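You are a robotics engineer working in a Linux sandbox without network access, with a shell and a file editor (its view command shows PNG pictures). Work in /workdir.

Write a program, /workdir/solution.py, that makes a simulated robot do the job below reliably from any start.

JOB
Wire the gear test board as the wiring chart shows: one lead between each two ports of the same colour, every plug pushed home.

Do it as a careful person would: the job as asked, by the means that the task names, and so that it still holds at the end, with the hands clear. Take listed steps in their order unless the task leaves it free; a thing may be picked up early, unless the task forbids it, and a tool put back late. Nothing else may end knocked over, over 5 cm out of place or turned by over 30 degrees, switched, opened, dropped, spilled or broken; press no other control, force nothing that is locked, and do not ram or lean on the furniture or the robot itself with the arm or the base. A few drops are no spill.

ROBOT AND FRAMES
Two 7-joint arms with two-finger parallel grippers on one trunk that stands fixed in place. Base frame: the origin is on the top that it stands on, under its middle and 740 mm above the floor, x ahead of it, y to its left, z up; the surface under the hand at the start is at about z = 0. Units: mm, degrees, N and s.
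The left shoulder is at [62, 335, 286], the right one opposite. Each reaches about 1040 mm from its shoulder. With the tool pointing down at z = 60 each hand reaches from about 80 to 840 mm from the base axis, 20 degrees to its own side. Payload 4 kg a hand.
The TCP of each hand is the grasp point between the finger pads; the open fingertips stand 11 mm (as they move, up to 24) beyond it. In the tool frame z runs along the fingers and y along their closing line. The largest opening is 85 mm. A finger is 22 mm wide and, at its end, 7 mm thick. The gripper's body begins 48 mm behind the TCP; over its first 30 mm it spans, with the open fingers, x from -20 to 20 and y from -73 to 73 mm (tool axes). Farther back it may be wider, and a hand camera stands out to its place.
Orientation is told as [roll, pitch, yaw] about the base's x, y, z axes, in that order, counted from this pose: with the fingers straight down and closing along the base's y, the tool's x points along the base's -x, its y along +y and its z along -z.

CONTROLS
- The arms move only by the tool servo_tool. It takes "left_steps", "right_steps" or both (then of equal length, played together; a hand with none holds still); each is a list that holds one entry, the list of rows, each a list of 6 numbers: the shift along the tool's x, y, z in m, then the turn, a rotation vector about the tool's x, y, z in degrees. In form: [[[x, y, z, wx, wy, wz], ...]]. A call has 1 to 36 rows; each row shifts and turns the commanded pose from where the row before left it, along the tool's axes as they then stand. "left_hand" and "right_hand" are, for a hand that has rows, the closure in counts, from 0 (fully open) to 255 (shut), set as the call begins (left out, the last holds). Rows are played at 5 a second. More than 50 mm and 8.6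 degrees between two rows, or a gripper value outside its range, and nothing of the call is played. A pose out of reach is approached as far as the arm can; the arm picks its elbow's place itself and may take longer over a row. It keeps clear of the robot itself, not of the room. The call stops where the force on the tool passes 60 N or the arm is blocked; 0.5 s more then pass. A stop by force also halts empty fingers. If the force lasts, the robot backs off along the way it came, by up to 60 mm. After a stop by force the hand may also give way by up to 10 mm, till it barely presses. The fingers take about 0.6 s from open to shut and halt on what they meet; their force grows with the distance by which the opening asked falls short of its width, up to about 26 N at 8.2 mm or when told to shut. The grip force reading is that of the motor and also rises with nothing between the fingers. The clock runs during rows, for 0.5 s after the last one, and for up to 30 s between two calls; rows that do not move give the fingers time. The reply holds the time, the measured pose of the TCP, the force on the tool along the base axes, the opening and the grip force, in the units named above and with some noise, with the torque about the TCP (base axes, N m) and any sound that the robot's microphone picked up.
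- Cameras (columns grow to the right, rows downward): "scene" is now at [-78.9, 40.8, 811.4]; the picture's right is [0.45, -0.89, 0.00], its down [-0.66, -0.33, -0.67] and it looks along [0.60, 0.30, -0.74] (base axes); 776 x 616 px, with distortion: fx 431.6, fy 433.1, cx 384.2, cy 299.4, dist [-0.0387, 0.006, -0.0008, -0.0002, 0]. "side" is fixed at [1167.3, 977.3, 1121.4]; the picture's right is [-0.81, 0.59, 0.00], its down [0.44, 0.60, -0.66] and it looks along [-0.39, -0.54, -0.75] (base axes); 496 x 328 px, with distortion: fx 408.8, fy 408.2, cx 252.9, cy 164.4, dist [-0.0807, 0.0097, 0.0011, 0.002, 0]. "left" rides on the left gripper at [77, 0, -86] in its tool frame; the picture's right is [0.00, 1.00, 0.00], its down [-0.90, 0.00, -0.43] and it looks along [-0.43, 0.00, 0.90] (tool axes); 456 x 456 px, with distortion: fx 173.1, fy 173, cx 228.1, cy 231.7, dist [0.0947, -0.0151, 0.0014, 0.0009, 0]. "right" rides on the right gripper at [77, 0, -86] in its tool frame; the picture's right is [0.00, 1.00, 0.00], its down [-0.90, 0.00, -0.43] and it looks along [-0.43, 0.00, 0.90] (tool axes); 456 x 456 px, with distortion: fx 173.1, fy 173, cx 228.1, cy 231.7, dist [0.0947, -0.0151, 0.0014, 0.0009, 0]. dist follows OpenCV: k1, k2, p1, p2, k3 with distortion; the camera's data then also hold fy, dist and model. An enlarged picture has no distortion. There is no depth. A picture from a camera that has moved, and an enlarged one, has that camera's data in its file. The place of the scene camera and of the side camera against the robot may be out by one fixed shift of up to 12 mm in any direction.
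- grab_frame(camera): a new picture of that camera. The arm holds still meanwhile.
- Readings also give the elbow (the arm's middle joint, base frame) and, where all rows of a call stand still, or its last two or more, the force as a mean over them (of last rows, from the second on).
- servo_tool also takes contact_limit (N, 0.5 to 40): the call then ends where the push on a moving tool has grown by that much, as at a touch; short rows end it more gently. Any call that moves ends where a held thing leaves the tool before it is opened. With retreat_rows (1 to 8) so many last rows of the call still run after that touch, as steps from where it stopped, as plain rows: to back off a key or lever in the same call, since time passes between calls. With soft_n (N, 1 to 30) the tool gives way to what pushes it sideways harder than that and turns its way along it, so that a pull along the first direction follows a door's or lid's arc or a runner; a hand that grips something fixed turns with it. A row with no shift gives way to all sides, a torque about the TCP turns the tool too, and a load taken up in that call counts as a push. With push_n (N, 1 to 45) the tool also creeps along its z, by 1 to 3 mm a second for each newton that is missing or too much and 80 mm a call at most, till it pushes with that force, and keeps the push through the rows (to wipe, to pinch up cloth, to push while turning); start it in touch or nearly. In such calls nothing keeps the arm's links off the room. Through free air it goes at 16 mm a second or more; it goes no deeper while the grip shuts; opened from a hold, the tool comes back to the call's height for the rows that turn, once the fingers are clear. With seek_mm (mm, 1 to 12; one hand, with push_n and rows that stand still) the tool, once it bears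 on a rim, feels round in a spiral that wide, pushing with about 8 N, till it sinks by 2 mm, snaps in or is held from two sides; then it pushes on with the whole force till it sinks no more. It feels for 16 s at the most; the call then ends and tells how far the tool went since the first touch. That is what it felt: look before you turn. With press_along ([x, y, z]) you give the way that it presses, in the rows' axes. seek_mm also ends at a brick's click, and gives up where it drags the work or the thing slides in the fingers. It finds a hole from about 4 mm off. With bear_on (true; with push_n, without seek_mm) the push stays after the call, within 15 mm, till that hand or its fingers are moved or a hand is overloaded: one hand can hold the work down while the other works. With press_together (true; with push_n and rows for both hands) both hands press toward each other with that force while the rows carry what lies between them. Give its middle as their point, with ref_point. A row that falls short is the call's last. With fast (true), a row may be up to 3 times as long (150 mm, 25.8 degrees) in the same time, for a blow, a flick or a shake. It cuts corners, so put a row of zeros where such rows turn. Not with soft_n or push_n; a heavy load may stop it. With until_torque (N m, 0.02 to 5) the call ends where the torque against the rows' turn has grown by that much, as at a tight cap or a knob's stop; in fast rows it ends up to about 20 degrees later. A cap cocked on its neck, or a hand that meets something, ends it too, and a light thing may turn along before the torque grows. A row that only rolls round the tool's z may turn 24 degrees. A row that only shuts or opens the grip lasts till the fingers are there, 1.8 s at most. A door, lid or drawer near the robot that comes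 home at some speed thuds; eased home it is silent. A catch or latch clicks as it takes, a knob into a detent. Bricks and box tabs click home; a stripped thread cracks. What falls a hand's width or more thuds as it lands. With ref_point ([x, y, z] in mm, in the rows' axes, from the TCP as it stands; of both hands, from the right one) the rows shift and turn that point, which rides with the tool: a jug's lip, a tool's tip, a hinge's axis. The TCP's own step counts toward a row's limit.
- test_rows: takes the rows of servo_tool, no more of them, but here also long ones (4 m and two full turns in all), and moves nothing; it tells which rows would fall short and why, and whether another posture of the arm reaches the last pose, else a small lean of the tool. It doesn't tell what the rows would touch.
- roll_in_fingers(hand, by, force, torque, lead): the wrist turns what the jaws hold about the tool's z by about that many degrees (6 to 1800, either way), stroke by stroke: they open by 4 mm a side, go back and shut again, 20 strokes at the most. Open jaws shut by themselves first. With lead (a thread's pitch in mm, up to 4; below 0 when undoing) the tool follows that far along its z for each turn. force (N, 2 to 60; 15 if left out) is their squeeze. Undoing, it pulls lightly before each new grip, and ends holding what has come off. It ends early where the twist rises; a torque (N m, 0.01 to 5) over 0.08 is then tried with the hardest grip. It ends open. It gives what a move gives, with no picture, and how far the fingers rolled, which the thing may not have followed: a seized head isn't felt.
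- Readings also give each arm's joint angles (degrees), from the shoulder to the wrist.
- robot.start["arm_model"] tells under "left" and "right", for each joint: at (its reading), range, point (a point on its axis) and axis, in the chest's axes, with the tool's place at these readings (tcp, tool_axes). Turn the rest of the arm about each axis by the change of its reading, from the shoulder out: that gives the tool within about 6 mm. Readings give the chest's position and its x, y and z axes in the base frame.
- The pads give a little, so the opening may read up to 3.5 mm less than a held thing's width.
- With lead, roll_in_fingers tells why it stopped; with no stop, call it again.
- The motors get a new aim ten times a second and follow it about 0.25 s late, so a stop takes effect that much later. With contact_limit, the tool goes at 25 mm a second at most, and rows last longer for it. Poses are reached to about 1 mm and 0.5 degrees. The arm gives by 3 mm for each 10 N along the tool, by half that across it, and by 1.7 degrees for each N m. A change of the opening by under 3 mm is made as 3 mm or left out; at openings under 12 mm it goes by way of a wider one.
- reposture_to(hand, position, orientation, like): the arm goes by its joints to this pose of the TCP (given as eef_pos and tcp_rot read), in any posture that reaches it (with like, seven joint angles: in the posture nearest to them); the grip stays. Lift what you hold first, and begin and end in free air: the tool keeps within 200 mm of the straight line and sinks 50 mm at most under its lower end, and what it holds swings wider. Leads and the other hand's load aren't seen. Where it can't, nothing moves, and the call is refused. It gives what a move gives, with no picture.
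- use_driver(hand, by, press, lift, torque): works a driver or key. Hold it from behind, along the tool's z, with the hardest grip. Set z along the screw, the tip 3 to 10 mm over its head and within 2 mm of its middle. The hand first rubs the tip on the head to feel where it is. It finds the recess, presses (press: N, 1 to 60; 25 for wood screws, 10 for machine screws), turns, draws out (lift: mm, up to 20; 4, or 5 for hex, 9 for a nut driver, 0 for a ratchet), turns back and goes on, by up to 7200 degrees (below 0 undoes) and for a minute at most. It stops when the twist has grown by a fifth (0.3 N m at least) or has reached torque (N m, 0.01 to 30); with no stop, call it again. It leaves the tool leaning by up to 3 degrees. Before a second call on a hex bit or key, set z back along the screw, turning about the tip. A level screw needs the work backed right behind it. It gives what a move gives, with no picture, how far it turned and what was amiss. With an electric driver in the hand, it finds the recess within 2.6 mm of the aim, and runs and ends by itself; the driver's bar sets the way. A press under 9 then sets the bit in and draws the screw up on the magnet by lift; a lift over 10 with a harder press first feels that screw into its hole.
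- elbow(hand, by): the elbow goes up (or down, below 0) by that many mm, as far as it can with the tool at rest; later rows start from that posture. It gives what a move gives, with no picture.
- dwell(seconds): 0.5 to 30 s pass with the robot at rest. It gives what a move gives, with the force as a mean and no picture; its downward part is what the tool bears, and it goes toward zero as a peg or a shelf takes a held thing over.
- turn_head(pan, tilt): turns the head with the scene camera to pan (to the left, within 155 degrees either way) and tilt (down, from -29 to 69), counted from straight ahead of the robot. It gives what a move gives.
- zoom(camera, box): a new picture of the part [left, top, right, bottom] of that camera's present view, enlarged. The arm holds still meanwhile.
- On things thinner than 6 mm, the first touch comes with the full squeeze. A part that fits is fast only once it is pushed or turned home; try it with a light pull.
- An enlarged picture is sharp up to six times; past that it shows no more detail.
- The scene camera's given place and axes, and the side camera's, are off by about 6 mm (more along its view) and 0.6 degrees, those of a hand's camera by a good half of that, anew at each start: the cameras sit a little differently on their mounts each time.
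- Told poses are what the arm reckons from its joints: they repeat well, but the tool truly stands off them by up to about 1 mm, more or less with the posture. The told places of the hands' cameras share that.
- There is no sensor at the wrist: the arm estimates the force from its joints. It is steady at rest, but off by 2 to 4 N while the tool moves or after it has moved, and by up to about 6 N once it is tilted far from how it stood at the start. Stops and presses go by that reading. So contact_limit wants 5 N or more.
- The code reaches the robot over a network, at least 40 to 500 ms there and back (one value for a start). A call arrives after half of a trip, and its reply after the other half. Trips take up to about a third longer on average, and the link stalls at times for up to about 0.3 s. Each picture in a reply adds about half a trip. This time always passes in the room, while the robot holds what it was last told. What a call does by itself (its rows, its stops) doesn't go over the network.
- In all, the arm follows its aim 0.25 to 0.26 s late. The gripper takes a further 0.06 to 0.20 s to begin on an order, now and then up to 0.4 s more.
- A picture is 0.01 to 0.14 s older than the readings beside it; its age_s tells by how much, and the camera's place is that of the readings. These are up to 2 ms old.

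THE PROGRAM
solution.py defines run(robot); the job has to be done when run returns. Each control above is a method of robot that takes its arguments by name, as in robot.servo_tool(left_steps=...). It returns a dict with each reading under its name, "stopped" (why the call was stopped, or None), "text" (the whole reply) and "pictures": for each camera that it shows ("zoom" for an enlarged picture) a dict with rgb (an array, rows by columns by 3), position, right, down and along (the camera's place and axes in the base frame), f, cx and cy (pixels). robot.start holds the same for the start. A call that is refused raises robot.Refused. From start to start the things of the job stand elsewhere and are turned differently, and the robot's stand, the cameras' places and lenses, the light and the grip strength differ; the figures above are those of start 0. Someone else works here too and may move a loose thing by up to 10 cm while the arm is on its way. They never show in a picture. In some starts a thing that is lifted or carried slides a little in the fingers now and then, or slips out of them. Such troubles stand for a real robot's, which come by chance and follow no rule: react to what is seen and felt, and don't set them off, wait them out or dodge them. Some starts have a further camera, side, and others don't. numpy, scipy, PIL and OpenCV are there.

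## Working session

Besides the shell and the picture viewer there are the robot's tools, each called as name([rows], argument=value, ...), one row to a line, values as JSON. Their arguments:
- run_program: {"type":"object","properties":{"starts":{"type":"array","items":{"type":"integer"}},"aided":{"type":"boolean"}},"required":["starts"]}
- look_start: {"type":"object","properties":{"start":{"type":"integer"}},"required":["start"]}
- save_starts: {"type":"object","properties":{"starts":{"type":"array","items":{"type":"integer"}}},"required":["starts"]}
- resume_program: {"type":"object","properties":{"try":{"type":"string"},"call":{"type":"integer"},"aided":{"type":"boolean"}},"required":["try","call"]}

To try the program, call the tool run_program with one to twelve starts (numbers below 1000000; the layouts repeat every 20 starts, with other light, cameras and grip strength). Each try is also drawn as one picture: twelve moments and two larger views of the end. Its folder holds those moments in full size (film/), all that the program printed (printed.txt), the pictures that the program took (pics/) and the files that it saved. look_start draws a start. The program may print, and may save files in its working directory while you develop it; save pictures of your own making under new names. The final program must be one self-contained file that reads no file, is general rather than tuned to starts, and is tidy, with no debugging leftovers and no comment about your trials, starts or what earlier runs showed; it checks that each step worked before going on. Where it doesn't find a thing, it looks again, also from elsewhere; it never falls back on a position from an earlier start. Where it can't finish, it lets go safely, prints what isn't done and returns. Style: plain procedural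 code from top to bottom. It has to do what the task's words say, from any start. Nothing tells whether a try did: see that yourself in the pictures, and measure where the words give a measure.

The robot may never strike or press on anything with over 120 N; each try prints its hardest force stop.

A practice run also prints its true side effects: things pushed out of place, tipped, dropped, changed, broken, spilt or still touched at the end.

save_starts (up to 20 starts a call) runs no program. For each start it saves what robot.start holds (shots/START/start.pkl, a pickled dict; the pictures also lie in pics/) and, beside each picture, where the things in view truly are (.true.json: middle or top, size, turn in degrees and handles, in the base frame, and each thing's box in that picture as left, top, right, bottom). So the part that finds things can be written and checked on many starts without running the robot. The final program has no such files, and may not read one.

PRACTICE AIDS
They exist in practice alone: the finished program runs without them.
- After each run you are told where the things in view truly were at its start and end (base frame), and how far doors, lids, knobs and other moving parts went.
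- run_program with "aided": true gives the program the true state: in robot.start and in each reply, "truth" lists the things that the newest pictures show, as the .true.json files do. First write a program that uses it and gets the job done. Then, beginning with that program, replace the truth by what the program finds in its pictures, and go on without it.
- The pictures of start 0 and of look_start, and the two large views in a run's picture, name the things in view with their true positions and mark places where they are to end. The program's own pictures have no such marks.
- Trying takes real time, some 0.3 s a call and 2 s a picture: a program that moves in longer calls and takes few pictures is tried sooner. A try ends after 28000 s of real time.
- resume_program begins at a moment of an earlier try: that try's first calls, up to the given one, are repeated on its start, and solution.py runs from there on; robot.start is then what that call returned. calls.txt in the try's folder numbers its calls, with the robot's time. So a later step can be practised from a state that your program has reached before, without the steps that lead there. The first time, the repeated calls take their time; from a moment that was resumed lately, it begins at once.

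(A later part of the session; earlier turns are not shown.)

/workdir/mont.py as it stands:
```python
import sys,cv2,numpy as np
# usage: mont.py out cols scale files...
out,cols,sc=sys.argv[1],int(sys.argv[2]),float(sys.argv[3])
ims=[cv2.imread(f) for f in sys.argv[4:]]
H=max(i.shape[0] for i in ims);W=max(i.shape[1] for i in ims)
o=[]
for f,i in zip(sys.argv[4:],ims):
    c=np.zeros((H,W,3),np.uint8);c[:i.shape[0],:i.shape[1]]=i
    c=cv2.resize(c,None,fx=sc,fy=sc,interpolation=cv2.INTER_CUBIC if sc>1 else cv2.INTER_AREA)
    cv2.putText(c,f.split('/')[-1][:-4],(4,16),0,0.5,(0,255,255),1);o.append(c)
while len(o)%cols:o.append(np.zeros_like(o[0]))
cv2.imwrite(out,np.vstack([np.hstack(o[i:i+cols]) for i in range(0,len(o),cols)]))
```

```bash
cd /workdir && cat src/e_handle.py src/z_debug.py build.py
```

```text
# ---------------------------------------------------------------- taking a plug and putting it down

def grasp_pose(point, yaw, lean, back=0.0):
    """The pose at which the fingertips touch the table round a point, or one drawn back from it."""
    axes = tool_axes(yaw, lean)
    tip = np.append(point[:2], FINGER_HALF * abs(np.sin(np.radians(lean))))
    return tip - (FINGERTIP + back) * axes[:, 2], axes


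def can_take(job, hand, point, yaw, lean):
    poses = [grasp_pose(point, yaw, lean, back) for back in (0, LOOK_HEIGHT - FINGERTIP)]
    poses.append((np.append(poses[0][0][:2], LOOK_HEIGHT), poses[0][1]))
    return all(hand_is_clear(job, *pose) and arm_margin(job, hand, *pose) > 0 for pose in poses)


def port_margin(job, hand, port):
    return arm_margin(job, hand, board_point(job, 50, PORT_SPACING[port], 50), tool_axes(job.board.yaw))


def choose_stance(job, point, yaw, port):
    """How a hand can stand over a part of a lead, or None; from a direct stance it can go on to the port."""
    options = []
    for hand, flip, lean in itertools.product(HANDS, (0, 180), (0, -9, 9, -17, 17, -25, 25, -33, 33)):
        if can_take(job, hand, point, wrap(yaw + flip), lean):
            spare = min(port_margin(job, hand, port), arm_margin(job, hand, *grasp_pose(point, wrap(yaw + flip), lean)))
            direct = flip == 0 and lean == 0 and spare > 0
            cost = 3 * (not direct) + flip / 180 + abs(lean) / 8 - np.clip(spare, 0, 40) / 40 + 0.3 * (hand == "right")
            options.append(SimpleNamespace(cost=cost, hand=hand, flip=flip, lean=lean, direct=direct))
    return min(options, key=lambda option: option.cost, default=None)


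def close_look(job, stance, point, yaw):
    """A fine map of the table round a point, made from above it, and the loose plugs in it."""
    go_to(job, stance.hand, *grasp_pose(point, wrap(yaw + stance.flip), stance.lean, LOOK_HEIGHT - FINGERTIP), opening=45)
    table = table_map([view_of(job, stance.hand, point, 60)], job.board, point - 65, (130, 130), 3.0)
    return table, loose_plugs(job, table)


def finger_room(job, point, yaw, opening, plugs):
    """How far the fingers round a point stay from these loose plugs and from the plugs in the ports."""
    ported = [job.board.ports[port] + out * job.board.out for port in job.seated | job.unseated for out in (5, 15, 25, 33)]
    room = np.inf
    for bodies, thickness in ((ported, 16), ([p for plug in plugs for p in plug_line(plug)[1:-1]], FINGER_THICKNESS)):
        offsets = np.reshape(bodies, (-1, 3)) - point
        along = np.maximum(abs(offsets @ heading(yaw)) - FINGER_HALF, 0)
        across = np.maximum(abs(offsets @ heading(yaw + 90)) - opening / 2 - thickness, 0)
        room = min(room, np.hypot(along, across).min(initial=np.inf) - PLUG_RADIUS)
    return room


def choose_grip(job, stance, table, plug, others):
    """Where along a plug, and opened how wide, the fingers meet the fewest cables and no other plug; or None."""
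    def blackness(along, across):
        points = plug_points(plug.seen, plug.yaw, along, across)
        return min((read_map(table, table.black, points) > 0.6).sum() / 12, 1.0)

    options = []
    for station, opening in itertools.product((-15, -10, -5, 1, 3, 5, 7, 9, 11, 16, 22, 28), (21.5, 16.5, 27.0)):
        point = plug.place + station * heading(plug.yaw)
        room = finger_room(job, point, plug.yaw, opening, others)
        if room < 0.5 or not can_take(job, stance.hand, point, wrap(plug.yaw + stance.flip), stance.lean):
            continue
        along = np.arange(station - FINGER_HALF - 1, station + FINGER_HALF + 1.1)
        inner, outer = opening / 2, opening / 2 + FINGER_THICKNESS
        over = blackness(along[abs(along) < BARREL_HALF - 1.5], np.arange(-4, 4.1))
        between = max(blackness(along, side * np.arange(6.5, inner + 0.6)) for side in (-1, 1))
        under = max(blackness(along, side * np.arange(inner + 1, outer + 1.1)) for side in (-1, 1))
        direct = stance.direct and 0 < station < 12
        cost = (10 * over + 3 * between + under + 3 * (not direct) + 0.4 * max(5 - room, 0)
                + 0.08 * abs(station - 5) + 0.06 * abs(opening - 21.5)
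                + 4 * sum(np.linalg.norm(point - place) < 5 for place in job.bad_grips))
        options.append(SimpleNamespace(cost=cost, point=point, yaw=plug.yaw, station=station, opening=opening,
                                       direct=direct, over=over, beside=max(between, under) > 0.2 and station < 20))
    best = min(options, key=lambda option: option.cost, default=None)
    return best if best and best.cost < 9 else None


def choose_cable_grip(job, plug, port):
    """A free stretch of a plug's cable, as near to the plug as may be, and the stance for it; or None."""
    if plug.cable is None:
        return None
    clutter = np.argwhere(job.table.dark > 0.7) / job.table.scale + job.table.corner
    options = []
    for k in range(3, 34, 2):
        point, run_on = plug.cable[k], plug.cable[k + 2] - plug.cable[k - 2]
        yaw = np.degrees(np.arctan2(run_on[1], run_on[0]))
        stance = choose_stance(job, point, yaw, port)
        if stance and point[2] < 8 and finger_room(job, point, yaw, 16.5, job.plugs) > 1:
            offsets = clutter - slide_to_height(job.table.eye, point, PLUG_RADIUS)[:2]
            along, across = abs(offsets @ heading(yaw)[:2]), abs(offsets @ heading(yaw + 90)[:2])
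            crossing = min(((along < 13) & (across > 4) & (across < 16)).sum() / 15, 1.0)
            cost = (6 * crossing + k / 6 + abs(stance.lean) / 10 + stance.flip / 180
                    + 4 * sum(np.linalg.norm(point - place) < 10 for place in job.bad_grips))
            options.append(SimpleNamespace(cost=cost, point=point, yaw=yaw, station=PLUG_HALF + 4 * k, opening=16.5,
                                           direct=False, beside=False, stance=stance))
    return min(options, key=lambda option: option.cost, default=None)


def touch_table(job, hand, place, axes, opening=None):
    """Go down onto a pose till the fingers touch; gives how far above it that was."""
    if move(job, hand, [(np.append(place[:2], job.aim[hand][0][2]), axes, 20), (place + 42 * UP, axes, 25)], opening=opening):
        move(job, hand, [(place + 6 * UP, axes, 5), (place - 4 * UP, axes, 1.3)], contact_limit=6)
    return measured_pose(job, hand)[0][2] - place[2]


def let_go(job, hand):
    set_fingers(job, hand, 18)
    lift(job, hand, LOOK_HEIGHT, step=20)


def take(job, stance, grip):
    """Close the fingers on a part of a lead; gives the table's height there, or None where that failed."""
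    hand = stance.hand
    place, axes = grasp_pose(grip.point, wrap(grip.yaw + stance.flip), stance.lean)
    touch = touch_table(job, hand, place, axes, grip.opening)
    floor = touch if abs(touch) < 1.2 and not grip.beside and stance.lean == 0 else job.table_height[hand]
    job.table_height[hand] = floor
    if touch < floor + 4.2:
        # Cables that lie beside the plug are to pass under the fingertips.
        rise = 0.4 if grip.station > 20 or stance.lean else 3.2 if grip.beside else 1.1
        move(job, hand, [(place + max(touch + 0.3, floor + rise) * UP, axes, 5)])
        set_fingers(job, hand, 0)
        width = job.reading[hand + "_opening"]
        log("take", vars(grip), "touch %.1f floor %.1f width %.1f" % (touch, floor, width))  #DBG
        if 9.5 < width < 12.2 or (not grip.direct and 0.6 < width < 16):
            return floor
    log("take failed, touch %.1f" % touch)  #DBG
    job.bad_grips.append(grip.point)
    let_go(job, hand)
    return None


def carry(job, hand, place, axes):
    """Carry a held plug over the other leads to above a pose; gives up where it is caught or lost."""
    here, here_axes = job.aim[hand]
    above = np.append(place[:2], CARRY_HEIGHT)
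    via = above + max(50 - board_coordinates(job, place)[0], 0) * job.board.out
    return move(job, hand, [(np.append(here[:2], CARRY_HEIGHT), here_axes, 12), (via, axes, 12), (above, axes, 12)],
                contact_limit=9)


def free_spot(job, stance, grip, plug, port):
    """A clear place near the port to lay a plug down, from which a hand can take it straight to the port."""
    table = job.table
    clutter = ((table.dark > 0.6) | (table.white > 0.6)).astype(np.uint8)
    own = plug_line(plug) if plug.cable is None else np.vstack([plug_line(plug), plug.cable[:25]])
    cv2.polylines(clutter, [np.rint((own[:, :2] - table.corner)[:, ::-1]).astype(np.int32)], False, 0, 15)
    room = cv2.distanceTransform(1 - clutter, cv2.DIST_L2, 3)
    tool_yaw = float(np.clip(wrap(grip.yaw + stance.flip) - grip.yaw, -125, 125))
    yaw = wrap(tool_yaw - stance.flip)
    options = []
    for out, along in itertools.product(range(60, 150, 10), PORT_SPACING[port] + np.arange(-150, 151, 10)):
        spot = board_point(job, out, along, PLUG_RADIUS)
        cramped = max(30 - read_map(table, room, plug_points(spot, yaw, [-15, 0, 15], [0])).min(), 0)
        cost = ((cramped / 6) ** 2 + abs(along - PORT_SPACING[port]) / 50 + np.linalg.norm(spot - plug.place) / 60
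                + 3 * sum(np.linalg.norm(spot - failed.place) < 25 for failed in job.setbacks))
        if job.partner[port] in job.seated:
            cost += max(np.linalg.norm(spot - job.board.ports[job.partner[port]]) - 170, 0) / 5
        if -60 < along < 710:
            options.append((cost, out, along))
    for _, out, along in sorted(options):
        spot = board_point(job, out, along, PLUG_RADIUS)
        if can_take(job, stance.hand, spot + min(grip.station, 60) * heading(yaw), tool_yaw, stance.lean) and any(
                can_take(job, hand, spot + 15 * heading(yaw), yaw, 0) and port_margin(job, hand, port) > 0 for hand in HANDS):
            return SimpleNamespace(place=spot, yaw=yaw, cable=None)
    return SimpleNamespace(place=grip.point - min(grip.station, 60) * heading(grip.yaw), yaw=grip.yaw, cable=None)


def put_down(job, stance, grip, plug, port):
    """Lay the held plug down on a free spot; gives where it should lie now."""
    spot = free_spot(job, stance, grip, plug, port)
    place, axes = grasp_pose(spot.place + min(grip.station, 60) * heading(spot.yaw), wrap(spot.yaw + stance.flip), stance.lean)
    if not carry(job, stance.hand, place, axes):
        here, axes = job.aim[stance.hand]
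        place = np.append(here[:2], place[2])
    if hand_is_clear(job, place, axes):
        touch_table(job, stance.hand, place, axes)
    let_go(job, stance.hand)
    log("put down", spot.place.round(), round(spot.yaw))  #DBG
    return spot


# ---------------------------------------------------------------- plugging in

def steepest(profile, places, near, reach):
    """Where a brightness profile rises most steeply, within reach of a place, and how steeply."""
    slope = np.gradient(cv2.GaussianBlur(profile[None], (0, 0), 2.5)[0]) * (abs(places - near) < reach)
    return places[slope.argmax()], slope.max()


def held_plug(view, centre, axes):
    """How far the barrel's rear end and front end lie behind where they should, and its front to the side; or None."""
    back, side, down = axes.T
    steps = np.arange(-24, 24, 0.1)

    def brightness(points):
        return np.log(colours_at(view, points)[0].mean(0)[:, 2] + 30)

    strip = centre + np.linspace(-1.2, 1.2, 7)[:, None, None] * side + steps[:, None] * back
    rear, rear_slope = steepest(-brightness(strip - 3.8 * down), steps, BARREL_HALF, 7)
    front, front_slope = steepest(brightness(strip - 5.0 * down), steps, -BARREL_HALF, 7)
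    across = brightness(centre + (front + np.linspace(1, 2.5, 7))[:, None, None] * back + steps[:, None] * side)
    flanks = steepest(across, steps, -PLUG_RADIUS, 1.5)[0], steepest(-across, steps, PLUG_RADIUS, 1.5)[0]
    log("held", np.round([rear - 13, front + 13, rear_slope, front_slope, *flanks], 2))  #DBG
    if min(rear_slope, front_slope) < 0.04:
        return None
    return rear - BARREL_HALF, front + BARREL_HALF, np.mean(flanks) if abs(np.ptp(flanks) - 2 * PLUG_RADIUS) < 0.9 else 0.0


def find_hole(view, board, port):
    """The middle of a port's hole, from its bright rim, or None."""
    angles = np.linspace(0, 2 * np.pi, 36, endpoint=False)
    unit = np.stack([np.cos(angles), np.sin(angles)], -1)
    face = np.array([board.along, UP])
    shifts = np.stack(np.meshgrid(*[np.arange(-2.5, 2.51, 0.1)] * 2), -1).reshape(-1, 1, 2)
    inside, rim = (colours_at(view, board.ports[port] + (shifts + radius * unit) @ face)[0].min(-1) for radius in (2.85, 3.45))
    score = np.percentile(np.log((rim + 20) / (inside + 20)), 30, axis=1)
    log("hole", shifts[score.argmax(), 0].round(2), round(float(score.max()), 2))  #DBG
    return board.ports[port] + shifts[score.argmax(), 0] @ face if score.max() > 0.3 else None


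def push_home(job, hand, home, axes, middle, limit):
    """Push in small steps to the pose at which the plug is home, then ease off: "home", "jammed" or "short"."""
    out = job.board.out
    rest = np.array(job.reading[hand + "_wrist_force"], float)
    aimed = depth = (measured_pose(job, hand)[0] - home) @ out
    push, aside, first_touch, snapped, outcome = 0.0, np.zeros(3), None, None, "short"
    job.trace = []  #DBG
    for _ in range(30):
        # The aim leads by what the arm gives under the push, and yields to the hole sideways.
        aimed -= 2.5 if push > 3 or depth < 8 else 1.8
        shift, turn = arm_give(job, hand, home + depth * out + axes @ middle, -(max(push, 0) + 2) * out)
        aim = home + aside + shift + (aimed - shift @ out) * out, Rotation.from_rotvec(turn).as_matrix() @ axes
        if not move(job, hand, [(*aim, 10)], loaded=True):
            break
        force = job.reading[hand + "_wrist_force"] - rest
        before, push, depth = depth, force @ out, (measured_pose(job, hand)[0] - home) @ out
        job.trace.append("%.1f:%.0f(%.0f,%.0f)%s" % (depth, push, force[1], force[2], "S" * ("snap" in job.reading["text"])))  #DBG
        if push > 4:
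            aside = np.clip(aside + 0.1 * (force - push * out), -2, 2)
        if snapped is not None and (before - depth < 0.5 or push > snapped + 6 or depth < -1.5):
            break
        if snapped is None and "snap" in job.reading["text"]:
            snapped, outcome = push, "home"
        elif snapped is None:
            if first_touch is None and push > 3:
                first_touch = depth, push
            if depth > 7.3 and first_touch and push > first_touch[1] + 11 and first_touch[0] - depth < 0.06 * (push - first_touch[1]):
                outcome = "jammed"
                break
            if depth < -2 or push > limit:
                break
    log("push", outcome, aside.round(1), " ".join(job.trace))  #DBG
    move(job, hand, [(measured_pose(job, hand)[0], axes, 6)], loaded=True)
    return outcome


def seat_of(job, hand, port):
    """Where the middle of a plug is when it is home, as this hand reckons."""
    board = job.board_for[hand]
    return np.append(board.ports[port, :2], PORT_HEIGHT + job.table_height[hand]) + (BARREL_HALF + SEAT_GAP) * board.out


def insert(job, hand, middle, port):
    """Take the held plug to a port and push it in; tells whether the plug has left the hand."""
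    board, axes = job.board_for[hand], tool_axes(job.board_for[hand].yaw)
    home = seat_of(job, hand, port) - axes @ middle
    ready = home + 17.5 * board.out
    if not (carry(job, hand, ready, axes) and move(job, hand, [(ready, axes, 8), (ready, axes, 8)], contact_limit=9)):
        return False
    tcp, held_axes = measured_pose(job, hand)
    centre = tcp + held_axes @ middle
    view = view_of(job, hand, centre - 8 * board.out, 38)
    log("shot", job.shots, middle.round(1))  #DBG
    lie, hole = held_plug(view, centre, held_axes), find_hole(view, board, port)
    if lie is None or abs(lie[0] - lie[1] - 0.3) > 1.3 or abs(lie[0] + lie[1]) / 2 > 1.8:
        return False
    if hole is not None:
        home += (hole - board.ports[port]) @ board.along * board.along - lie[2] * axes[:, 1]
    move(job, hand, [(home + 11.5 * board.out, axes, 4)])
    outcome = push_home(job, hand, home, axes, middle, limit=PUSH_LIMIT)
    if outcome == "jammed":
        move(job, hand, [(home + 22 * board.out, axes, 5)])
        return False
    let_go(job, hand)
    (job.seated if outcome == "home" else job.unseated).add(port)
    check_port(job, hand, port)  #DBG
    return True


def check_port(job, hand, port):
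    """Look at a port from close by and note whether a plug is in it and home; gives how far it stands out."""
    board = job.board_for[hand]
    go_to(job, hand, board_point(job, 35, PORT_SPACING[port], LOOK_HEIGHT), tool_axes(board.yaw), opening=45)
    gap = standing_out(view_of(job, hand, board.ports[port] + 20 * board.out, 45), board, port)
    log("check", port, job.shots, gap)  #DBG
    job.seated.discard(port)
    job.unseated.discard(port)
    if gap is not None:
        (job.seated if gap < 1.5 else job.unseated).add(port)
    return gap


def press_in(job, port):
    """Push home a plug that hangs in its port, with the fingers behind its barrel where they cannot slide."""
    hand = max(HANDS, key=lambda hand: port_margin(job, hand, port))
    gap = check_port(job, hand, port)
    if port not in job.unseated:
        return
    out, axes = job.board_for[hand].out, tool_axes(job.board_for[hand].yaw)
    middle = np.array([-BARREL_HALF - FINGER_HALF, 0, FINGERTIP - 7])
    home = seat_of(job, hand, port) - axes @ middle
    behind = home + (gap + 1.5) * out
    move(job, hand, [(np.append(behind[:2], LOOK_HEIGHT), axes, 20), (behind + 20 * UP, axes, 20)], opening=18)
    if move(job, hand, [(behind, axes, 5)], contact_limit=6):
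        set_fingers(job, hand, 0)
        log("behind, width", job.reading[hand + "_opening"])  #DBG
        push_home(job, hand, home, axes, middle, limit=52)
    let_go(job, hand)
    check_port(job, hand, port)


def wire(job, plug, port):
    """Bring a plug from the table into a port, laying it down in between where needed; tells whether it got on."""
    tolerance = 7, 15
    for _ in range(4):
        stance, grip = choose_stance(job, plug.place + 6 * heading(plug.yaw), plug.yaw, port), None
        log("wire", port, plug.place.round(), round(plug.yaw), stance and vars(stance))  #DBG
        if stance:
            table, near = close_look(job, stance, plug.place, plug.yaw)
            log_close(job, table, near, plug)  #DBG
            seen = [other for other in near if same_plug(other, plug, *tolerance)]
            if len(seen) != 1:
                return False
            seen[0].cable, plug = plug.cable, seen[0]
            grip = choose_grip(job, stance, table, plug, [other for other in near if other is not plug])
        if grip is None:
            grip = choose_cable_grip(job, plug, port)
            if grip is None:
                return False
            go_to(job, grip.stance.hand, *grasp_pose(grip.point, wrap(grip.yaw + grip.stance.flip), grip.stance.lean, 96))
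            if take(job, grip.stance, grip) is not None:
                put_down(job, grip.stance, grip, plug, port)
            return False
        floor = take(job, stance, grip)
        if floor is None:
            return False
        tcp, axes = measured_pose(job, stance.hand)
        if grip.direct and insert(job, stance.hand, (plug.place + floor * UP - tcp) @ axes * [1, 0, 1], port):
            return True
        plug, tolerance = put_down(job, stance, grip, plug, port), (12, 35)
    return False


# ---------------------------------------------------------------- the job

def run(robot):
    job = SimpleNamespace(robot=robot, reading=robot.start, aim={}, working="left", board=None, board_for={},
                          mount={hand: np.zeros(6) for hand in HANDS}, table_height={hand: 0.0 for hand in HANDS},
                          seated=set(), unseated=set(), leads=[], setbacks=[], bad_grips=[], poor_surveys=0)
    job.shots = 0  #DBG
    raise_arms(job)
    if not (find_board(job) and all(calibrate(job, hand) for hand in HANDS)):
        print("The board was not found; nothing is wired.")
        return
    views = overview(job)
    job.pairs = pair_ports(job, views)
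    job.partner = {port: mate for pair in job.pairs for port, mate in (pair, pair[::-1])}
    for _ in range(26):
        leads, tails = survey(job, views)
        if tails:
            port, plug = min(tails.items(), key=lambda item: item[0])
        elif leads:
            plug, port = first_plug(job, *plan_next(job, leads))
        else:
            break
        if not wire(job, plug, port):
            job.setbacks.append(plug)
        for port in sorted(job.unseated):
            press_in(job, port)
        views = overview(job)
    print("seated", len(job.seated), "setbacks", len(job.setbacks), "t", job.reading["time_s"])


def log(*a):
    import re
    t = " ".join(str(x) for x in a)
    t = re.sub(r"np\.(?:float\d+|int\d+)\(([^)]*)\)", r"\1", t).replace("np.", "").replace("'", "")
    t = re.sub(r"(\.\d\d)\d+", r"\1", t)
    print(" ".join(t.split()), file=open("log.txt", "a"))


np.set_printoptions(suppress=True)


def log_move(job, hand, goal, n):
    r = job.reading
    extra = [l for l in r['text'].split('\n') if not l.startswith(('left_', 'right_', 'chest', 'head', 'time_s', 'left joints', 'right joints'))]
    print("   ", hand[0], r['time_s'], n, "goal", np.round(goal, 1).tolist(), r[hand + '_eef_pos'], r[hand + '_tcp_rot'], 'F', r[hand + '_wrist_force'], 'op', r[hand + '_opening'],
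          'q', r[hand + '_joint angles'], 'el', r[hand + '_elbow'], r['stopped'], extra, file=open("log.txt", "a"))


def log_survey(job, views, table, plugs, anchors, cost, leads, tails):
    job.nsurvey = getattr(job, "nsurvey", 0) + 1
    grid = level_grid(table.corner, table.dark.shape, PLUG_RADIUS)
    im = np.zeros(table.dark.shape + (3,), np.uint8)
    for v in (views[0], views[2], views[1]):
        rgb, ok = colours_at(v, grid)
        im[ok] = rgb[ok]
    px = lambda P: tuple(int(v) for v in ((P[:2] - table.corner)[::-1]))
    for i, p in enumerate(plugs):
        cv2.putText(im, str(i), px(p.seen - 28 * heading(p.yaw)), 0, .4, (0, 0, 255))
    for p, col in [(l[0], (0, 255, 0)) for l in leads] + [(t, (255, 0, 255)) for t in tails.values()]:
        if p.cable is not None:
            cv2.polylines(im, [np.array([px(q) for q in slide_to_height(table.eye, p.cable, PLUG_RADIUS)])], False, col, 1)
    cv2.imwrite("s%02d.jpg" % job.nsurvey, im[:, :, ::-1])
    idx = {id(p): i for i, p in enumerate(plugs)}
    log("SURVEY", job.nsurvey, "shot", job.shots, "t", job.reading["time_s"], "plugs", len(plugs), "seated", len(job.seated), "minlike", round(min([p.likeness for p in plugs], default=9), 2),
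        "leads", [(idx[id(a)], idx[id(b)], round(cost[idx[id(a)], idx[id(b)]])) for a, b in leads],
        "tails", [(k, idx[id(p)], np.sort(cost[len(plugs) + anchors.index(job.partner[k])])[:2].round().tolist()) for k, p in tails.items()],
        "gaps", [(p, None if g is None else round(float(g), 1)) for p in range(16) for g in [standing_out(clearest_view(views, job.board.ports[p]), job.board, p)] if g is not None or p in job.seated])


def log_close(job, table, near, plug):
    log("close", job.shots, [((p.place - plug.place)[:2].round(1).tolist(), round(wrap(p.yaw - plug.yaw)), round(p.likeness, 2)) for p in near])
    cv2.imwrite("c%03d.jpg" % job.shots, (np.stack([table.black, table.dark, table.white], -1) * 255).astype(np.uint8))
import sys,glob,re
final='final' in sys.argv
t=''.join(open(f).read() for f in sorted(glob.glob('src/[a-y]_*.py')))
if final: t=''.join(l for l in t.splitlines(True) if '#DBG' not in l)
else: t+=open('src/z_debug.py').read()
open('solution.py','w').write(t)
compile(t,'solution.py','exec'); print(len(t.splitlines()),'lines')
```

```bash
cd /workdir && ls runs | tail -8; grep -v "^    " runs/010_start0/log.txt | cut -c1-260 | head -150
```

```text
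008_start18
008_start19
009_start0
009_start4
010_start0
010_start3
010_start4
010_start8
calib left 24 [12, 13, 14, 15, 10, 11, 12, 13, 14, 15, 6, 7, 8, 9, 10, 11, 12, 6, 7, 8, 9, 4, 5, 6] [ 0.31 -0.03 0.16 -0.61 2.95 3.82 549.61 -25.4 30.01 -0.04] rms 0.11
calib right 12 [0, 1, 2, 3, 4, 0, 1, 2, 1, 2, 3, 4] [ 0.05 0.36 -0.21 -3.69 -0.04 -1.84 550.18 -26.94 29.99 0.19] rms 0.06
pairs [(0, 1), (2, 3), (4, 6), (5, 7), (8, 11), (9, 10), (12, 14), (13, 15)] [0.05, 0.07, 0.05, 0.02, 0.06, 0.02, 0.01, 0.01] next 0.21
SURVEY 1 shot 13 t 58.2 plugs 16 seated 0 minlike 1.18 leads [(5, 10, 0), (3, 6, 1), (0, 2, 1), (1, 4, 1), (7, 8, 1), (11, 14, 1), (12, 15, 2), (9, 13, 2)] tails [] gaps []
plan total 8.8 own 0.0 pair (2, 3)
wire 2 [623. 70. 6.] 33 {cost: -0.89, hand: left, flip: 0, lean: 0, direct: True_}
close 14 [([-20.8, 33.2], -1, 1.48), ([-0.7, -0.3], 2, 1.46)]
take {cost: 0.0, point: array([626.93, 72.22, 5.5 ]), yaw: 34.75, station: 5, opening: 21.5, direct: True, over: 0.0, beside: False_} touch 0.2 floor 0.2 width 10.9
shot 15 [-5.5 0. 18.4]
held [-1.4 -2. 0.18 0.12 -5.8 6.5 ]
hole [-0.7 -0.5] 0.95
push home [-0. -1.4 -2. ] 10.2:1(-1,0) 9.4:3(-0,-0) 8.8:4(0,-2) 7.7:7(-2,-2) 7.0:9(-1,-3) 6.1:13(-2,-4) 5.7:15(-3,-4) 5.0:18(-2,-3) 1.3:17(-2,-3)S 1.1:20(-2,-4)
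check 2 16 -0.03
SURVEY 2 shot 19 t 99.8 plugs 15 seated 1 minlike 1.19 leads [(2, 3, -3), (7, 11, -3), (6, 8, -3), (0, 1, -3), (4, 5, -3), (9, 14, -3), (10, 12, -2)] tails [(3, 13, [4.0, 40.0])] gaps [(2, 0.4)]
wire 3 [597. 103. 6.] -4 {cost: -1.0, hand: left, flip: 0, lean: 0, direct: True_}
close 20 [([-0.4, -0.1], 2, 1.47), ([47.0, 58.8], -7, 0.99)]
take {cost: 0.0, point: array([601.45, 102.99, 5.5 ]), yaw: -1.58, station: 5, opening: 21.5, direct: True, over: 0.0, beside: False_} touch 0.1 floor 0.1 width 10.9
shot 21 [-5.8 -0. 19.2]
held [-0.4 -1.1 0.18 0.12 -6.1 6.5 ]
hole [-0.4 -0.5] 0.93
push home [-0. -1.1 -1.3] 9.6:1(-0,-0) 8.5:3(0,-1) 7.6:5(-0,-1) 7.2:9(-2,-3) 5.4:9(-2,-1) 4.4:12(-2,-1) 3.8:15(-2,-2) 0.1:12(-2,-2)S -0.1:16(-2,-4)
check 3 22 -0.28
SURVEY 3 shot 25 t 140.2 plugs 14 seated 2 minlike 1.18 leads [(6, 8, -4), (0, 1, -3), (2, 5, -3), (11, 12, -3), (7, 10, -3), (3, 4, -3), (9, 13, -2)] tails [] gaps [(2, 0.4), (3, 0.4)]
plan total 8.9 own 0.2 pair (0, 1)
wire 1 [644. -11. 6.] 0 {cost: -0.7, hand: right, flip: 0, lean: 0, direct: True_}
close 26 [([-1.2, -1.7], 1, 1.48), ([-1.7, -41.1], 0, 1.49)]
take {cost: 0.0, point: array([647.51 , -12.55, 5.5 ]), yaw: 1.19, station: 5, opening: 21.5, direct: True, over: 0.0, beside: False_} touch 0.2 floor 0.2 width 10.9
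shot 27 [-5.8 0. 19. ]
held [ 0.1 -0.5 0.21 0.13 -4.9 5.3 ]
hole [0.3 0.1] 0.96
push home [ 0. 2. -2.] 10.2:1(-0,0) 8.3:1(1,-1) 7.6:3(2,0) 6.3:6(1,-2) 5.7:10(2,-3) 4.8:10(3,-4) 4.2:13(2,-2) 3.5:17(3,-2) 3.2:20(3,-3) 0.5:18(2,-4) -1.2:19(2,-3)S -1.3:22(3,-4)
check 1 28 -0.49
SURVEY 4 shot 31 t 193.0 plugs 13 seated 3 minlike 1.18 leads [(4, 5, -3), (2, 3, -3), (0, 1, -3), (6, 10, -3), (7, 12, -3), (8, 9, -2)] tails [(0, 11, [8.0, 40.0])] gaps [(1, 0.6), (2, 0.4), (3, 0.4)]
wire 0 [637. -53. 6.] 34 {cost: -0.7, hand: right, flip: 0, lean: 0, direct: True_}
close 32 [([-0.8, -1.5], -1, 1.49)]
take {cost: 0.0, point: array([640.36, -51.48, 5.5 ]), yaw: 33.60, station: 5, opening: 21.5, direct: True, over: 0.0, beside: False_} touch 0.1 floor 0.1 width 10.9
shot 33 [-5.1 0. 18.7]
held [-0.7 -1.1 0.19 0.14 -4.9 5.3 ]
hole [0.2 0. ] 0.9
push home [ 0. 0.7 -0.6] 9.4:1(0,2) 7.9:2(1,0) 6.2:5(2,-1) 5.3:7(2,0) 4.3:9(1,-0) 2.1:7(0,-1) -0.2:9(0,-2)S -0.5:12(1,-2)
check 0 34 -0.98
SURVEY 5 shot 37 t 243.5 plugs 12 seated 4 minlike 1.19 leads [(4, 5, -3), (2, 3, -3), (0, 1, -3), (6, 9, -3), (7, 11, -3), (8, 10, -3)] tails [] gaps [(0, 0.6), (1, 0.6), (2, 0.6), (3, 0.4)]
plan total 8.9 own 0.1 pair (12, 14)
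wire 12 [621. 502. 6.] -12 {cost: -1.0, hand: left, flip: 0, lean: 0, direct: True_}
close 38 [([-0.6, -0.4], 2, 1.48), ([7.0, 36.7], -2, 1.45)]
take {cost: 0.0, point: array([624.98, 501.00, 5.5 ]), yaw: -9.90, station: 5, opening: 21.5, direct: True, over: 0.0, beside: False_} touch 0.2 floor 0.2 width 10.9
shot 39 [-5.1 0. 18.6]
held [-0.3 -1. 0.18 0.09 -6. 4.3 ]
hole [-0.4 0. ] 1.15
push home [ 0. 0.2 -1.3] 9.5:-1(-0,-0) 7.8:0(-1,-0) 6.1:3(0,-1) 5.4:6(0,-1) 4.4:8(0,-2) 3.5:11(0,-3) 0.9:9(0,-1)S -0.5:11(0,-2) -0.6:16(1,-4)
check 12 40 -0.78
SURVEY 6 shot 43 t 285.6 plugs 11 seated 5 minlike 1.21 leads [(5, 8, -4), (2, 4, -3), (0, 1, -3), (6, 10, -3), (7, 9, -2)] tails [(14, 3, [8.0, 40.0])] gaps [(0, 0.6), (1, 0.6), (2, 0.6), (3, 0.4), (12, 0.6)]
wire 14 [625. 545. 6.] -18 {cost: -1.0, hand: left, flip: 0, lean: 0, direct: True_}
close 44 [([-1.5, -0.8], -1, 1.48)]
take {cost: 0.0, point: array([627.90, 542.67, 5.5 ]), yaw: -19.49, station: 5, opening: 21.5, direct: True, over: 0.0, beside: False_} touch 0.3 floor 0.3 width 10.9
shot 45 [-4.7 -0. 19. ]
held [ 0. -0.7 0.2 0.09 -5.9 4.4 ]
hole [-0.5 0.2] 1.26
push home [ 0. 0.8 -1.1] 9.0:1(-0,0) 8.5:1(0,-0) 7.1:3(0,0) 5.7:6(1,-2) 4.5:8(1,-0) 3.2:10(1,-2) 1.0:10(1,-2) -0.8:11(2,-3)S -0.9:14(1,-3)
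check 14 46 -0.77
SURVEY 7 shot 49 t 326.7 plugs 10 seated 6 minlike 1.22 leads [(4, 5, -4), (0, 1, -4), (2, 3, -3), (6, 7, -3), (8, 9, -2)] tails [] gaps [(0, 0.9), (1, 0.9), (2, 0.9), (3, 0.7), (12, 0.7), (14, 0.7)]
plan total 8.0 own 0.0 pair (4, 6)
wire 4 [645. 165. 6.] -7 {cost: -0.88, hand: left, flip: 0, lean: 0, direct: True_}
close 50 [([-0.3, -0.1], 0, 1.48), ([0.3, 40.4], 3, 1.49)]
take {cost: 0.0, point: array([649.77, 164.21, 5.5 ]), yaw: -6.29, station: 5, opening: 21.5, direct: True, over: 0.0, beside: False_} touch 0.0 floor 0.0 width 10.9
shot 51 [-4.9 0. 19.4]
held [-0.4 -1.2 0.19 0.12 -5.8 4.5 ]
hole [-0.5 -0.5] 0.89
push home [-0. -0.9 -1.4] 9.9:-1(-0,-0) 9.2:-1(1,-0) 7.9:1(1,-0) 6.0:5(-1,-1) 5.3:6(-1,-1) 4.4:9(-1,-2) 2.3:11(-2,-3) 0.6:11(-2,-1)S -0.2:15(-1,-2) -0.2:19(-2,-4)
check 4 52 -0.04
SURVEY 8 shot 55 t 369.8 plugs 9 seated 7 minlike 1.18 leads [(0, 1, -4), (2, 3, -3), (5, 6, -3), (7, 8, -2)] tails [(6, 4, [5.0, 40.0])] gaps [(0, 0.7), (1, 0.7), (2, 0.4), (3, 0.4), (4, 0.4), (12, 0.7), (14, 0.9)]
wire 6 [638. 212. 6.] -31 {cost: -1.0, hand: left, flip: 0, lean: 0, direct: True_}
close 56 [([-0.1, -0.4], 2, 1.48)]
take {cost: 0.0, point: array([642.69, 209.50 , 5.5 ]), yaw: -29.36, station: 5, opening: 21.5, direct: True, over: 0.0, beside: False_} touch 0.2 floor 0.2 width 10.9
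shot 57 [-5. -0. 19.4]
held [ 0.8 0.1 0.18 0.11 -6. 4.3 ]
hole [-0.5 -0.4] 0.98
push home [-0. -1.1 -2. ] 9.7:0(-1,0) 8.6:1(-1,-1) 7.6:3(-2,-1) 6.3:6(-1,-2) 5.2:8(-2,-1) 4.7:10(-2,-2) 3.7:14(-2,-3) -0.1:11(-2,-3)S -0.8:14(-1,-4) -1.1:18(-2,-5)
check 6 58 -0.53
SURVEY 9 shot 61 t 411.5 plugs 8 seated 8 minlike 1.2 leads [(0, 1, -3), (2, 3, -3), (4, 5, -3), (6, 7, -3)] tails [] gaps [(0, 0.4), (1, 0.4), (2, 0.4), (3, 0.1), (4, 0.4), (6, 0.4), (12, 0.1), (14, 0.4)]
plan total 6.2 own 0.4 pair (5, 7)
wire 7 [599. 297. 6.] -2 {cost: -1.0, hand: left, flip: 0, lean: 0, direct: True_}
close 62 [([-0.2, 0.0], 1, 1.46), ([-1.7, -39.1], -1, 1.48), ([55.7, 37.6], -169, 1.0)]
take {cost: 0.0, point: array([604.10, 296.63, 5.5 ]), yaw: -0.79, station: 5, opening: 21.5, direct: True, over: 0.0, beside: False_} touch 0.2 floor 0.2 width 10.9
shot 63 [-5.1 -0. 19.3]
held [-0.1 -0.7 0.19 0.12 -5.7 4.7 ]
hole [-0.5 -0.3] 1.03
push home [-0. -0.2 -2. ] 9.3:-0(1,0) 8.8:2(1,1) 7.8:4(1,-1) 7.4:7(0,-1) 5.9:10(-0,-3) 5.4:13(0,-4) 5.1:15(-0,-3) 4.2:18(0,-4) 1.8:18(-1,-4) -0.1:19(-1,-4)S -0.3:24(-1,-6)
check 7 64 -0.53
SURVEY 10 shot 67 t 453.0 plugs 7 seated 9 minlike 1.21 leads [(0, 1, -4), (2, 3, -3), (4, 6, -3)] tails [(5, 5, [8.0, 40.0])] gaps [(0, 0.4), (1, 0.4), (2, 0.7), (3, 0.2), (4, 0.7), (6, 0.4), (7, 0.4), (12, 0.4), (14, 0.4)]
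wire 5 [598. 257. 6.] -2 {cost: -1.0, hand: left, flip: 0, lean: 0, direct: True_}
close 68 [([-0.8, -0.9], -2, 1.48)]
take {cost: 0.32, point: array([606.18, 255.85, 5.5 ]), yaw: -4.43, station: 9, opening: 21.5, direct: True, over: 0.0, beside: False_} touch 0.2 floor 0.2 width 10.9
shot 69 [-9.1 0. 19.1]
held [-0.1 -0.9 0.16 0.11 -6.2 6.6 ]
hole [-0.5 -0.6] 0.98
push home [-0. -1.5 -1.9] 9.8:-0(-1,0) 8.7:2(-1,1) 8.2:4(-0,0) 7.4:8(-1,0) 7.4:11(-1,-2) 5.5:13(-2,-3) 5.0:16(-3,-5) 4.0:19(-3,-4) 0.2:16(-2,-2)S -0.0:18(-2,-4)
check 5 70 -0.29
SURVEY 11 shot 73 t 496.6 plugs 6 seated 10 minlike 1.17 leads [(2, 3, -3), (0, 1, -3), (4, 5, -2)] tails [] gaps [(0, 0.9), (1, 0.9), (2, 0.6), (3, 0.6), (4, 0.6), (5, 0.4), (6, 0.4), (7, 0.6), (12, 0.4), (14, 0.6)]
plan total 6.0 own 1.2 pair (13, 15)
wire 13 [638. 643. 6.] -18 {cost: -0.47, hand: left, flip: 0, lean: 0, direct: True_}
close 74 [([-1.6, 0.9], -2, 1.46), ([11.3, 37.4], 1, 1.46)]
take {cost: 0.0, point: array([641.03, 642.38, 5.5 ]), yaw: -20.50, station: 5, opening: 21.5, direct: True, over: 0.0, beside: False_} touch 0.2 floor 0.2 width 10.9
shot 75 [-5.3 -0. 19.3]
held [ 0.3 -0.4 0.18 0.08 -6. 4.3 ]
hole [-0.5 0.1] 1.22
push home [ 0. 1.3 -2. ] 9.0:0(0,-0) 8.1:-0(-1,-0) 7.8:3(-1,-2) 6.7:5(-1,-2) 6.5:10(1,-3) 5.2:10(1,-3) 4.5:14(1,-4) 4.0:15(2,-3) 3.2:20(2,-4) 2.9:22(2,-4) -0.9:20(3,-4)S -1.0:24(3,-6)
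check 13 76 -1.04
SURVEY 12 shot 79 t 545.5 plugs 5 seated 11 minlike 1.15 leads [(0, 1, -4), (2, 3, -3)] tails [(15, 4, [6.0, 40.0])] gaps [(0, 0.7), (1, 0.7), (2, 0.7), (3, 0.4), (4, 0.9), (5, 0.7), (6, 0.7), (7, 0.7), (12, 0.4), (13, 0.4), (14, 0.7)]
wire 15 [647. 676. 6.] -53 {cost: -0.14, hand: left, flip: 0, lean: 0, direct: True_}
close 80 [([-1.2, 2.1], -1, 1.45)]
take {cost: 0.0, point: array([649.00, 673.97, 5.5 ]), yaw: -54.17, station: 5, opening: 21.5, direct: True, over: 0.0, beside: False_} touch 0.1 floor 0.1 width 10.9
put down [650. 639. 6.] 0
wire 15 [650. 639. 6.] 0 {cost: -0.28, hand: left, flip: 0, lean: 0, direct: True_}
close 81 []
SURVEY 13 shot 84 t 582.1 plugs 5 seated 11 minlike 1.19 leads [(0, 2, -3), (1, 3, -3)] tails [(15, 4, [7.0, 40.0])] gaps [(0, 0.9), (1, 0.9), (2, 0.9), (3, 0.6), (4, 1.1), (5, 0.9), (6, 0.9), (7, 0.6), (12, 0.6), (13, 0.6), (14, 0.6)]
wire 15 [584. 637. 6.] -19 {cost: 3.48, hand: left, flip: 0, lean: 9, direct: False}
close 85 [([-2.1, 1.1], -2, 1.4)]
take {cost: 3.0, point: array([587.01, 636.34, 5.5 ]), yaw: -20.84, station: 5, opening: 21.5, direct: False, over: 0.0, beside: False_} touch -0.0 floor 0.1 width 10.9
put down [610. 639. 6.] 0
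wire 15 [610. 639. 6.] 0 {cost: -0.88, hand: left, flip: 0, lean: 0, direct: True_}
close 86 [([-0.7, 1.8], -28, 1.46)]
take {cost: 0.0, point: array([613.76, 637.99, 5.5 ]), yaw: -28.03, station: 5, opening: 21.5, direct: True, over: 0.0, beside: False_} touch 0.2 floor 0.2 width 10.9
shot 87 [-5.5 0. 19.1]
held [ 0.6 0. 0.19 0.08 -6.1 4.3 ]
hole [-0.4 0.1] 1.23
push short [0. 2. 2.] 16.4:9(4,-5) 15.0:10(4,-5) 13.7:14(5,-7) 13.2:16(4,-6) 12.2:18(4,-7) 12.4:19(3,-5) 12.6:20(3,-6) 12.7:22(2,-6) 12.0:26(4,8) 10.3:30(4,14) 10.0:35(7,22) 9.9:32(5,6) 9.9:37(7,25)
check 15 88 None
SURVEY 14 shot 91 t 652.1 plugs 5 seated 11 minlike 1.2 leads [(0, 1, -3), (2, 3, -3)] tails [(15, 4, [8.0, 40.0])] gaps [(0, 0.6), (1, 0.9), (2, 0.6), (3, 0.6), (4, 0.6), (5, 0.6), (6, 0.9), (7, 0.6), (12, 0.9), (13, 0.9), (14, 0.9)]
wire 15 [580. 638. 6.] -31 {cost: 4.84, hand: left, flip: 0, lean: 17, direct: False}
close 92 [([-3.1, 1.1], 1, 1.32)]
take {cost: 3.0, point: array([581.58, 636.59, 5.5 ]), yaw: -29.89, station: 5, opening: 21.5, direct: False, over: 0.0, beside: False_} touch 0.3 floor 0.2 width 10.9
put down [577. 639. 6.] -30
wire 15 [577. 639. 6.] -30 {cost: 4.82, hand: left, flip: 0, lean: 17, direct: False}
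close 93 [([0.2, 0.4], 0, 1.35)]
take {cost: 3.0, point: array([581.79, 636.93, 5.5 ]), yaw: -30.35, station: 5, opening: 21.5, direct: False, over: 0.0, beside: False_} touch -0.1 floor 0.2 width 10.9
put down [577. 639. 6.] -30
wire 15 [577. 639. 6.] -30 {cost: 4.82, hand: left, flip: 0, lean: 17, direct: False}
close 94 [([0.6, 0.4], 0, 1.34)]
take {cost: 3.0, point: array([582.38, 637.30, 5.5 ]), yaw: -30.38, station: 5, opening: 21.5, direct: False, over: 0.0, beside: False_} touch 0.0 floor 0.2 width 10.9
put down [578. 640. 6.] -30
wire 15 [578. 640. 6.] -30 {cost: 4.83, hand: left, flip: 0, lean: 17, direct: False}
close 95 [([0.9, 0.4], 0, 1.33)]
take {cost: 3.0, point: array([583.24, 637.67, 5.5 ]), yaw: -30.19, station: 5, opening: 21.5, direct: False, over: 0.0, beside: False_} touch 0.0 floor 0.2 width 10.9
put down [579. 640. 6.] -30
SURVEY 15 shot 98 t 753.0 plugs 5 seated 11 minlike 1.17 leads [(2, 3, -4), (0, 1, -3)] tails [(15, 4, [8.0, 40.0])] gaps [(0, 0.4), (1, 0.4), (2, 0.4), (3, 0.1), (4, 0.6), (5, 0.4), (6, 0.6), (7, 0.4), (12, 0.4), (13, 0.4), (14, 0.6)]
wire 15 [582. 640. 6.] -30 {cost: 4.90, hand: left, flip: 0, lean: 17, direct: False}
close 99 [([-2.1, 0.2], 0, 1.32)]
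take {cost: 3.0, point: array([584.10, 637.63, 5.5 ]), yaw: -29.72, station: 5, opening: 21.5, direct: False, over: 0.0, beside: False_} touch -0.1 floor 0.2 width 10.9
put down [580. 640. 6.] -30
```

```bash
cd /workdir && cat runs/010_start3/log.txt | cut -c1-200; cat shots.py; cat dev.py
```

```text
    l 21.9 5 goal [630.0, 260.0, 300.0] [629.9, 258.7, 300.4] [-0.2, 0.0, 179.8] F [0.2, -0.2, -1.2] op 85.2 q [7.2, 38.2, 0.4, 53.0, -0.1, 88.8, -6.7] el [319.1, 302.9, 616.9] None []
    l 24.8 9 goal [659.0, 562.0, 150.0] [659.3, 560.5, 148.6] [0.4, -0.2, 179.6] F [0.0, -1.1, -2.0] op 85.2 q [-20.9, 53.7, 0.9, 50.3, -1.1, 76.3, 22.2] el [375.0, 456.3, 535.1] None []
    l 26.7 6 goal [624.0, 492.0, 130.0] [623.6, 491.0, 130.5] [0.0, 0.2, 140.0] F [1.4, 0.5, -2.3] op 85.2 q [-20.3, 46.5, -8.3, 69.7, 6.6, 64.1, 51.7] el [344.1, 441.1, 575.9] None []
    l 29.6 11 goal [624.0, 442.0, 130.0] [624.1, 441.2, 130.0] [0.1, 0.1, -139.8] F [1.4, 0.2, -2.0] op 85.2 q [-5.2, 44.7, 11.6, 73.4, -9.2, 62.6, -22.4] el [355.0, 362.9, 583.9] None []
    l 31.6 6 goal [674.0, 302.0, 220.0] [674.2, 301.1, 219.8] [-0.3, -0.2, 179.7] F [-0.1, -1.2, -1.9] op 85.2 q [3.8, 46.5, 2.6, 52.0, -1.6, 81.9, -1.4] el [365.0, 315.0, 574.9] None []
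    l 33.3 5 goal [619.0, 187.0, 115.0] [618.7, 187.2, 114.4] [0.1, 0.0, 180.0] F [0.3, -0.6, -0.5] op 85.2 q [15.3, 46.0, 2.1, 73.4, -1.8, 60.6, -12.9] el [352.9, 255.9, 577.9] None []
calib left 25 [12, 13, 14, 15, 10, 11, 12, 13, 14, 15, 6, 7, 8, 9, 10, 11, 12, 6, 7, 8, 9, 11, 4, 5, 6] [ 0.01 -0.06 -0.18 -1.24 -0.29 -1.14 549.59 -26.71 30. -0.02] rms 0.15
    l 34.8 2 goal [618.9, 187.1, 160.0] [618.6, 186.8, 160.0] [0.2, 0.0, 179.9] F [1.0, -1.1, -2.6] op 85.2 q [15.2, 43.0, 2.1, 70.2, -1.7, 66.7, -12.9] el [338.8, 260.0, 592.9] None []
    l 37.6 11 goal [599.8, 613.3, 340.0] [600.3, 612.9, 339.4] [0.4, 0.0, 179.9] F [2.8, -1.8, -1.8] op 85.2 q [-26.9, 46.5, 4.0, 30.0, -3.3, 103.8, 29.0] el [329.9, 473.1, 574.8] None []
    r 41.3 12 goal [624.6, -71.7, 130.0] [622.7, -71.6, 129.9] [0.1, 0.0, 140.1] F [0.5, -1.3, -0.9] op 85.2 q [25.4, 50.8, 1.7, 60.2, -1.4, 69.2, -63.7] el [357.1, -194.9, 552.0] None []
    r 43.8 5 goal [654.6, 8.2, 150.0] [654.2, 8.5, 149.6] [0.2, -0.1, -179.9] F [-0.2, -0.6, -0.7] op 85.2 q [28.3, 62.1, -5.4, 32.4, 4.9, 85.7, -31.2] el [390.1, -159.0, 483.1] None []
    r 45.1 3 goal [609.6, 83.3, 115.0] [609.1, 82.9, 114.8] [0.3, 0.0, -180.0] F [1.2, -0.5, -1.2] op 85.2 q [35.7, 63.9, -4.9, 34.8, 4.7, 81.5, -38.5] el [370.0, -114.0, 471.2] None []
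import sys,glob,subprocess
# usage: shots.py run cols scale n...   (n = job.shots number)
run,cols,sc=sys.argv[1:4]
fs=sorted(glob.glob(f'runs/{run}/pics/*_zoom.png'),key=lambda f:int(f.split('/')[-1].split('_')[0]))
subprocess.run(['python','mont.py','v/m.png',cols,sc]+[fs[int(n)-1] if n.isdigit() else f'runs/{run}/{n}.jpg' for n in sys.argv[4:]])
import numpy as np, cv2, json, pickle
from scipy.spatial.transform import Rotation as Rot
def load(path):
    c=json.load(open(path+'.json'))
    for k in ('position','right','down','along'): c[k]=np.array(c[k],float)
    c['rgb']=cv2.imread(path+'.png')[:,:,::-1].copy()
    return c
def KD(c):
    return np.array([[c['f'],0,c['cx']],[0,c.get('fy',c['f']),c['cy']],[0,0,1.]]), np.array(c.get('dist',[0,0,0,0,0]),float)
def ray(c,uv):
    K,D=KD(c)
    n=cv2.undistortPoints(np.array(uv,float).reshape(-1,1,2),K,D).reshape(-1,2)
    d=n[:,:1]*c['right']+n[:,1:]*c['down']+c['along']
    d/=np.linalg.norm(d,axis=1,keepdims=True)
    return d[0] if np.ndim(uv)==1 else d
def proj(c,P):
    P=np.asarray(P,float); q=P-c['position']
    z=q@c['along'];x=q@c['right']/z;y=q@c['down']/z
    K,D=KD(c); r2=x*x+y*y; k=1+D[0]*r2+D[1]*r2*r2
    xd=x*k+2*D[2]*x*y+D[3]*(r2+2*x*x); yd=y*k+D[2]*(r2+2*y*y)+2*D[3]*x*y
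    return np.stack([K[0,0]*xd+K[0,2],K[1,1]*yd+K[1,2]],-1)
def onz(c,uv,z):
    d=ray(c,uv); return c['position']+d*((z-c['position'][2])/d[...,2:3])
def tri(obs):
    A=np.zeros((3,3));b=np.zeros(3)
    for c,uv in obs:
        d=ray(c,uv);M=np.eye(3)-np.outer(d,d);A+=M;b+=M@c['position']
    P=np.linalg.solve(A,b)
    return P.round(1),[np.round(proj(c,P)-uv,1).tolist() for c,uv in obs]
def ortho(c,z,x0,x1,y0,y1,s):
    xs=np.arange(x0,x1,1/s);ys=np.arange(y0,y1,1/s)
    X,Y=np.meshgrid(xs,ys,indexing='ij')
    uv=proj(c,np.stack([X,Y,np.full_like(X,z)],-1)).astype(np.float32)
    return cv2.remap(c['rgb'],uv[...,0],uv[...,1],cv2.INTER_CUBIC)
def save(n,rgb): cv2.imwrite('v/'+n+'.png',np.ascontiguousarray(rgb[:,:,::-1]))
def plane(c,o,u,v,nu,nv,s):
    a=(np.arange(int(nu*s))+.5)/s-nu/2;b=(np.arange(int(nv*s))+.5)/s-nv/2
    P=np.asarray(o,float)+a[None,:,None]*np.asarray(u,float)+b[:,None,None]*np.asarray(v,float)
    uv=proj(c,P).astype(np.float32)
    return cv2.remap(c['rgb'],uv[...,0],uv[...,1],cv2.INTER_CUBIC)
```

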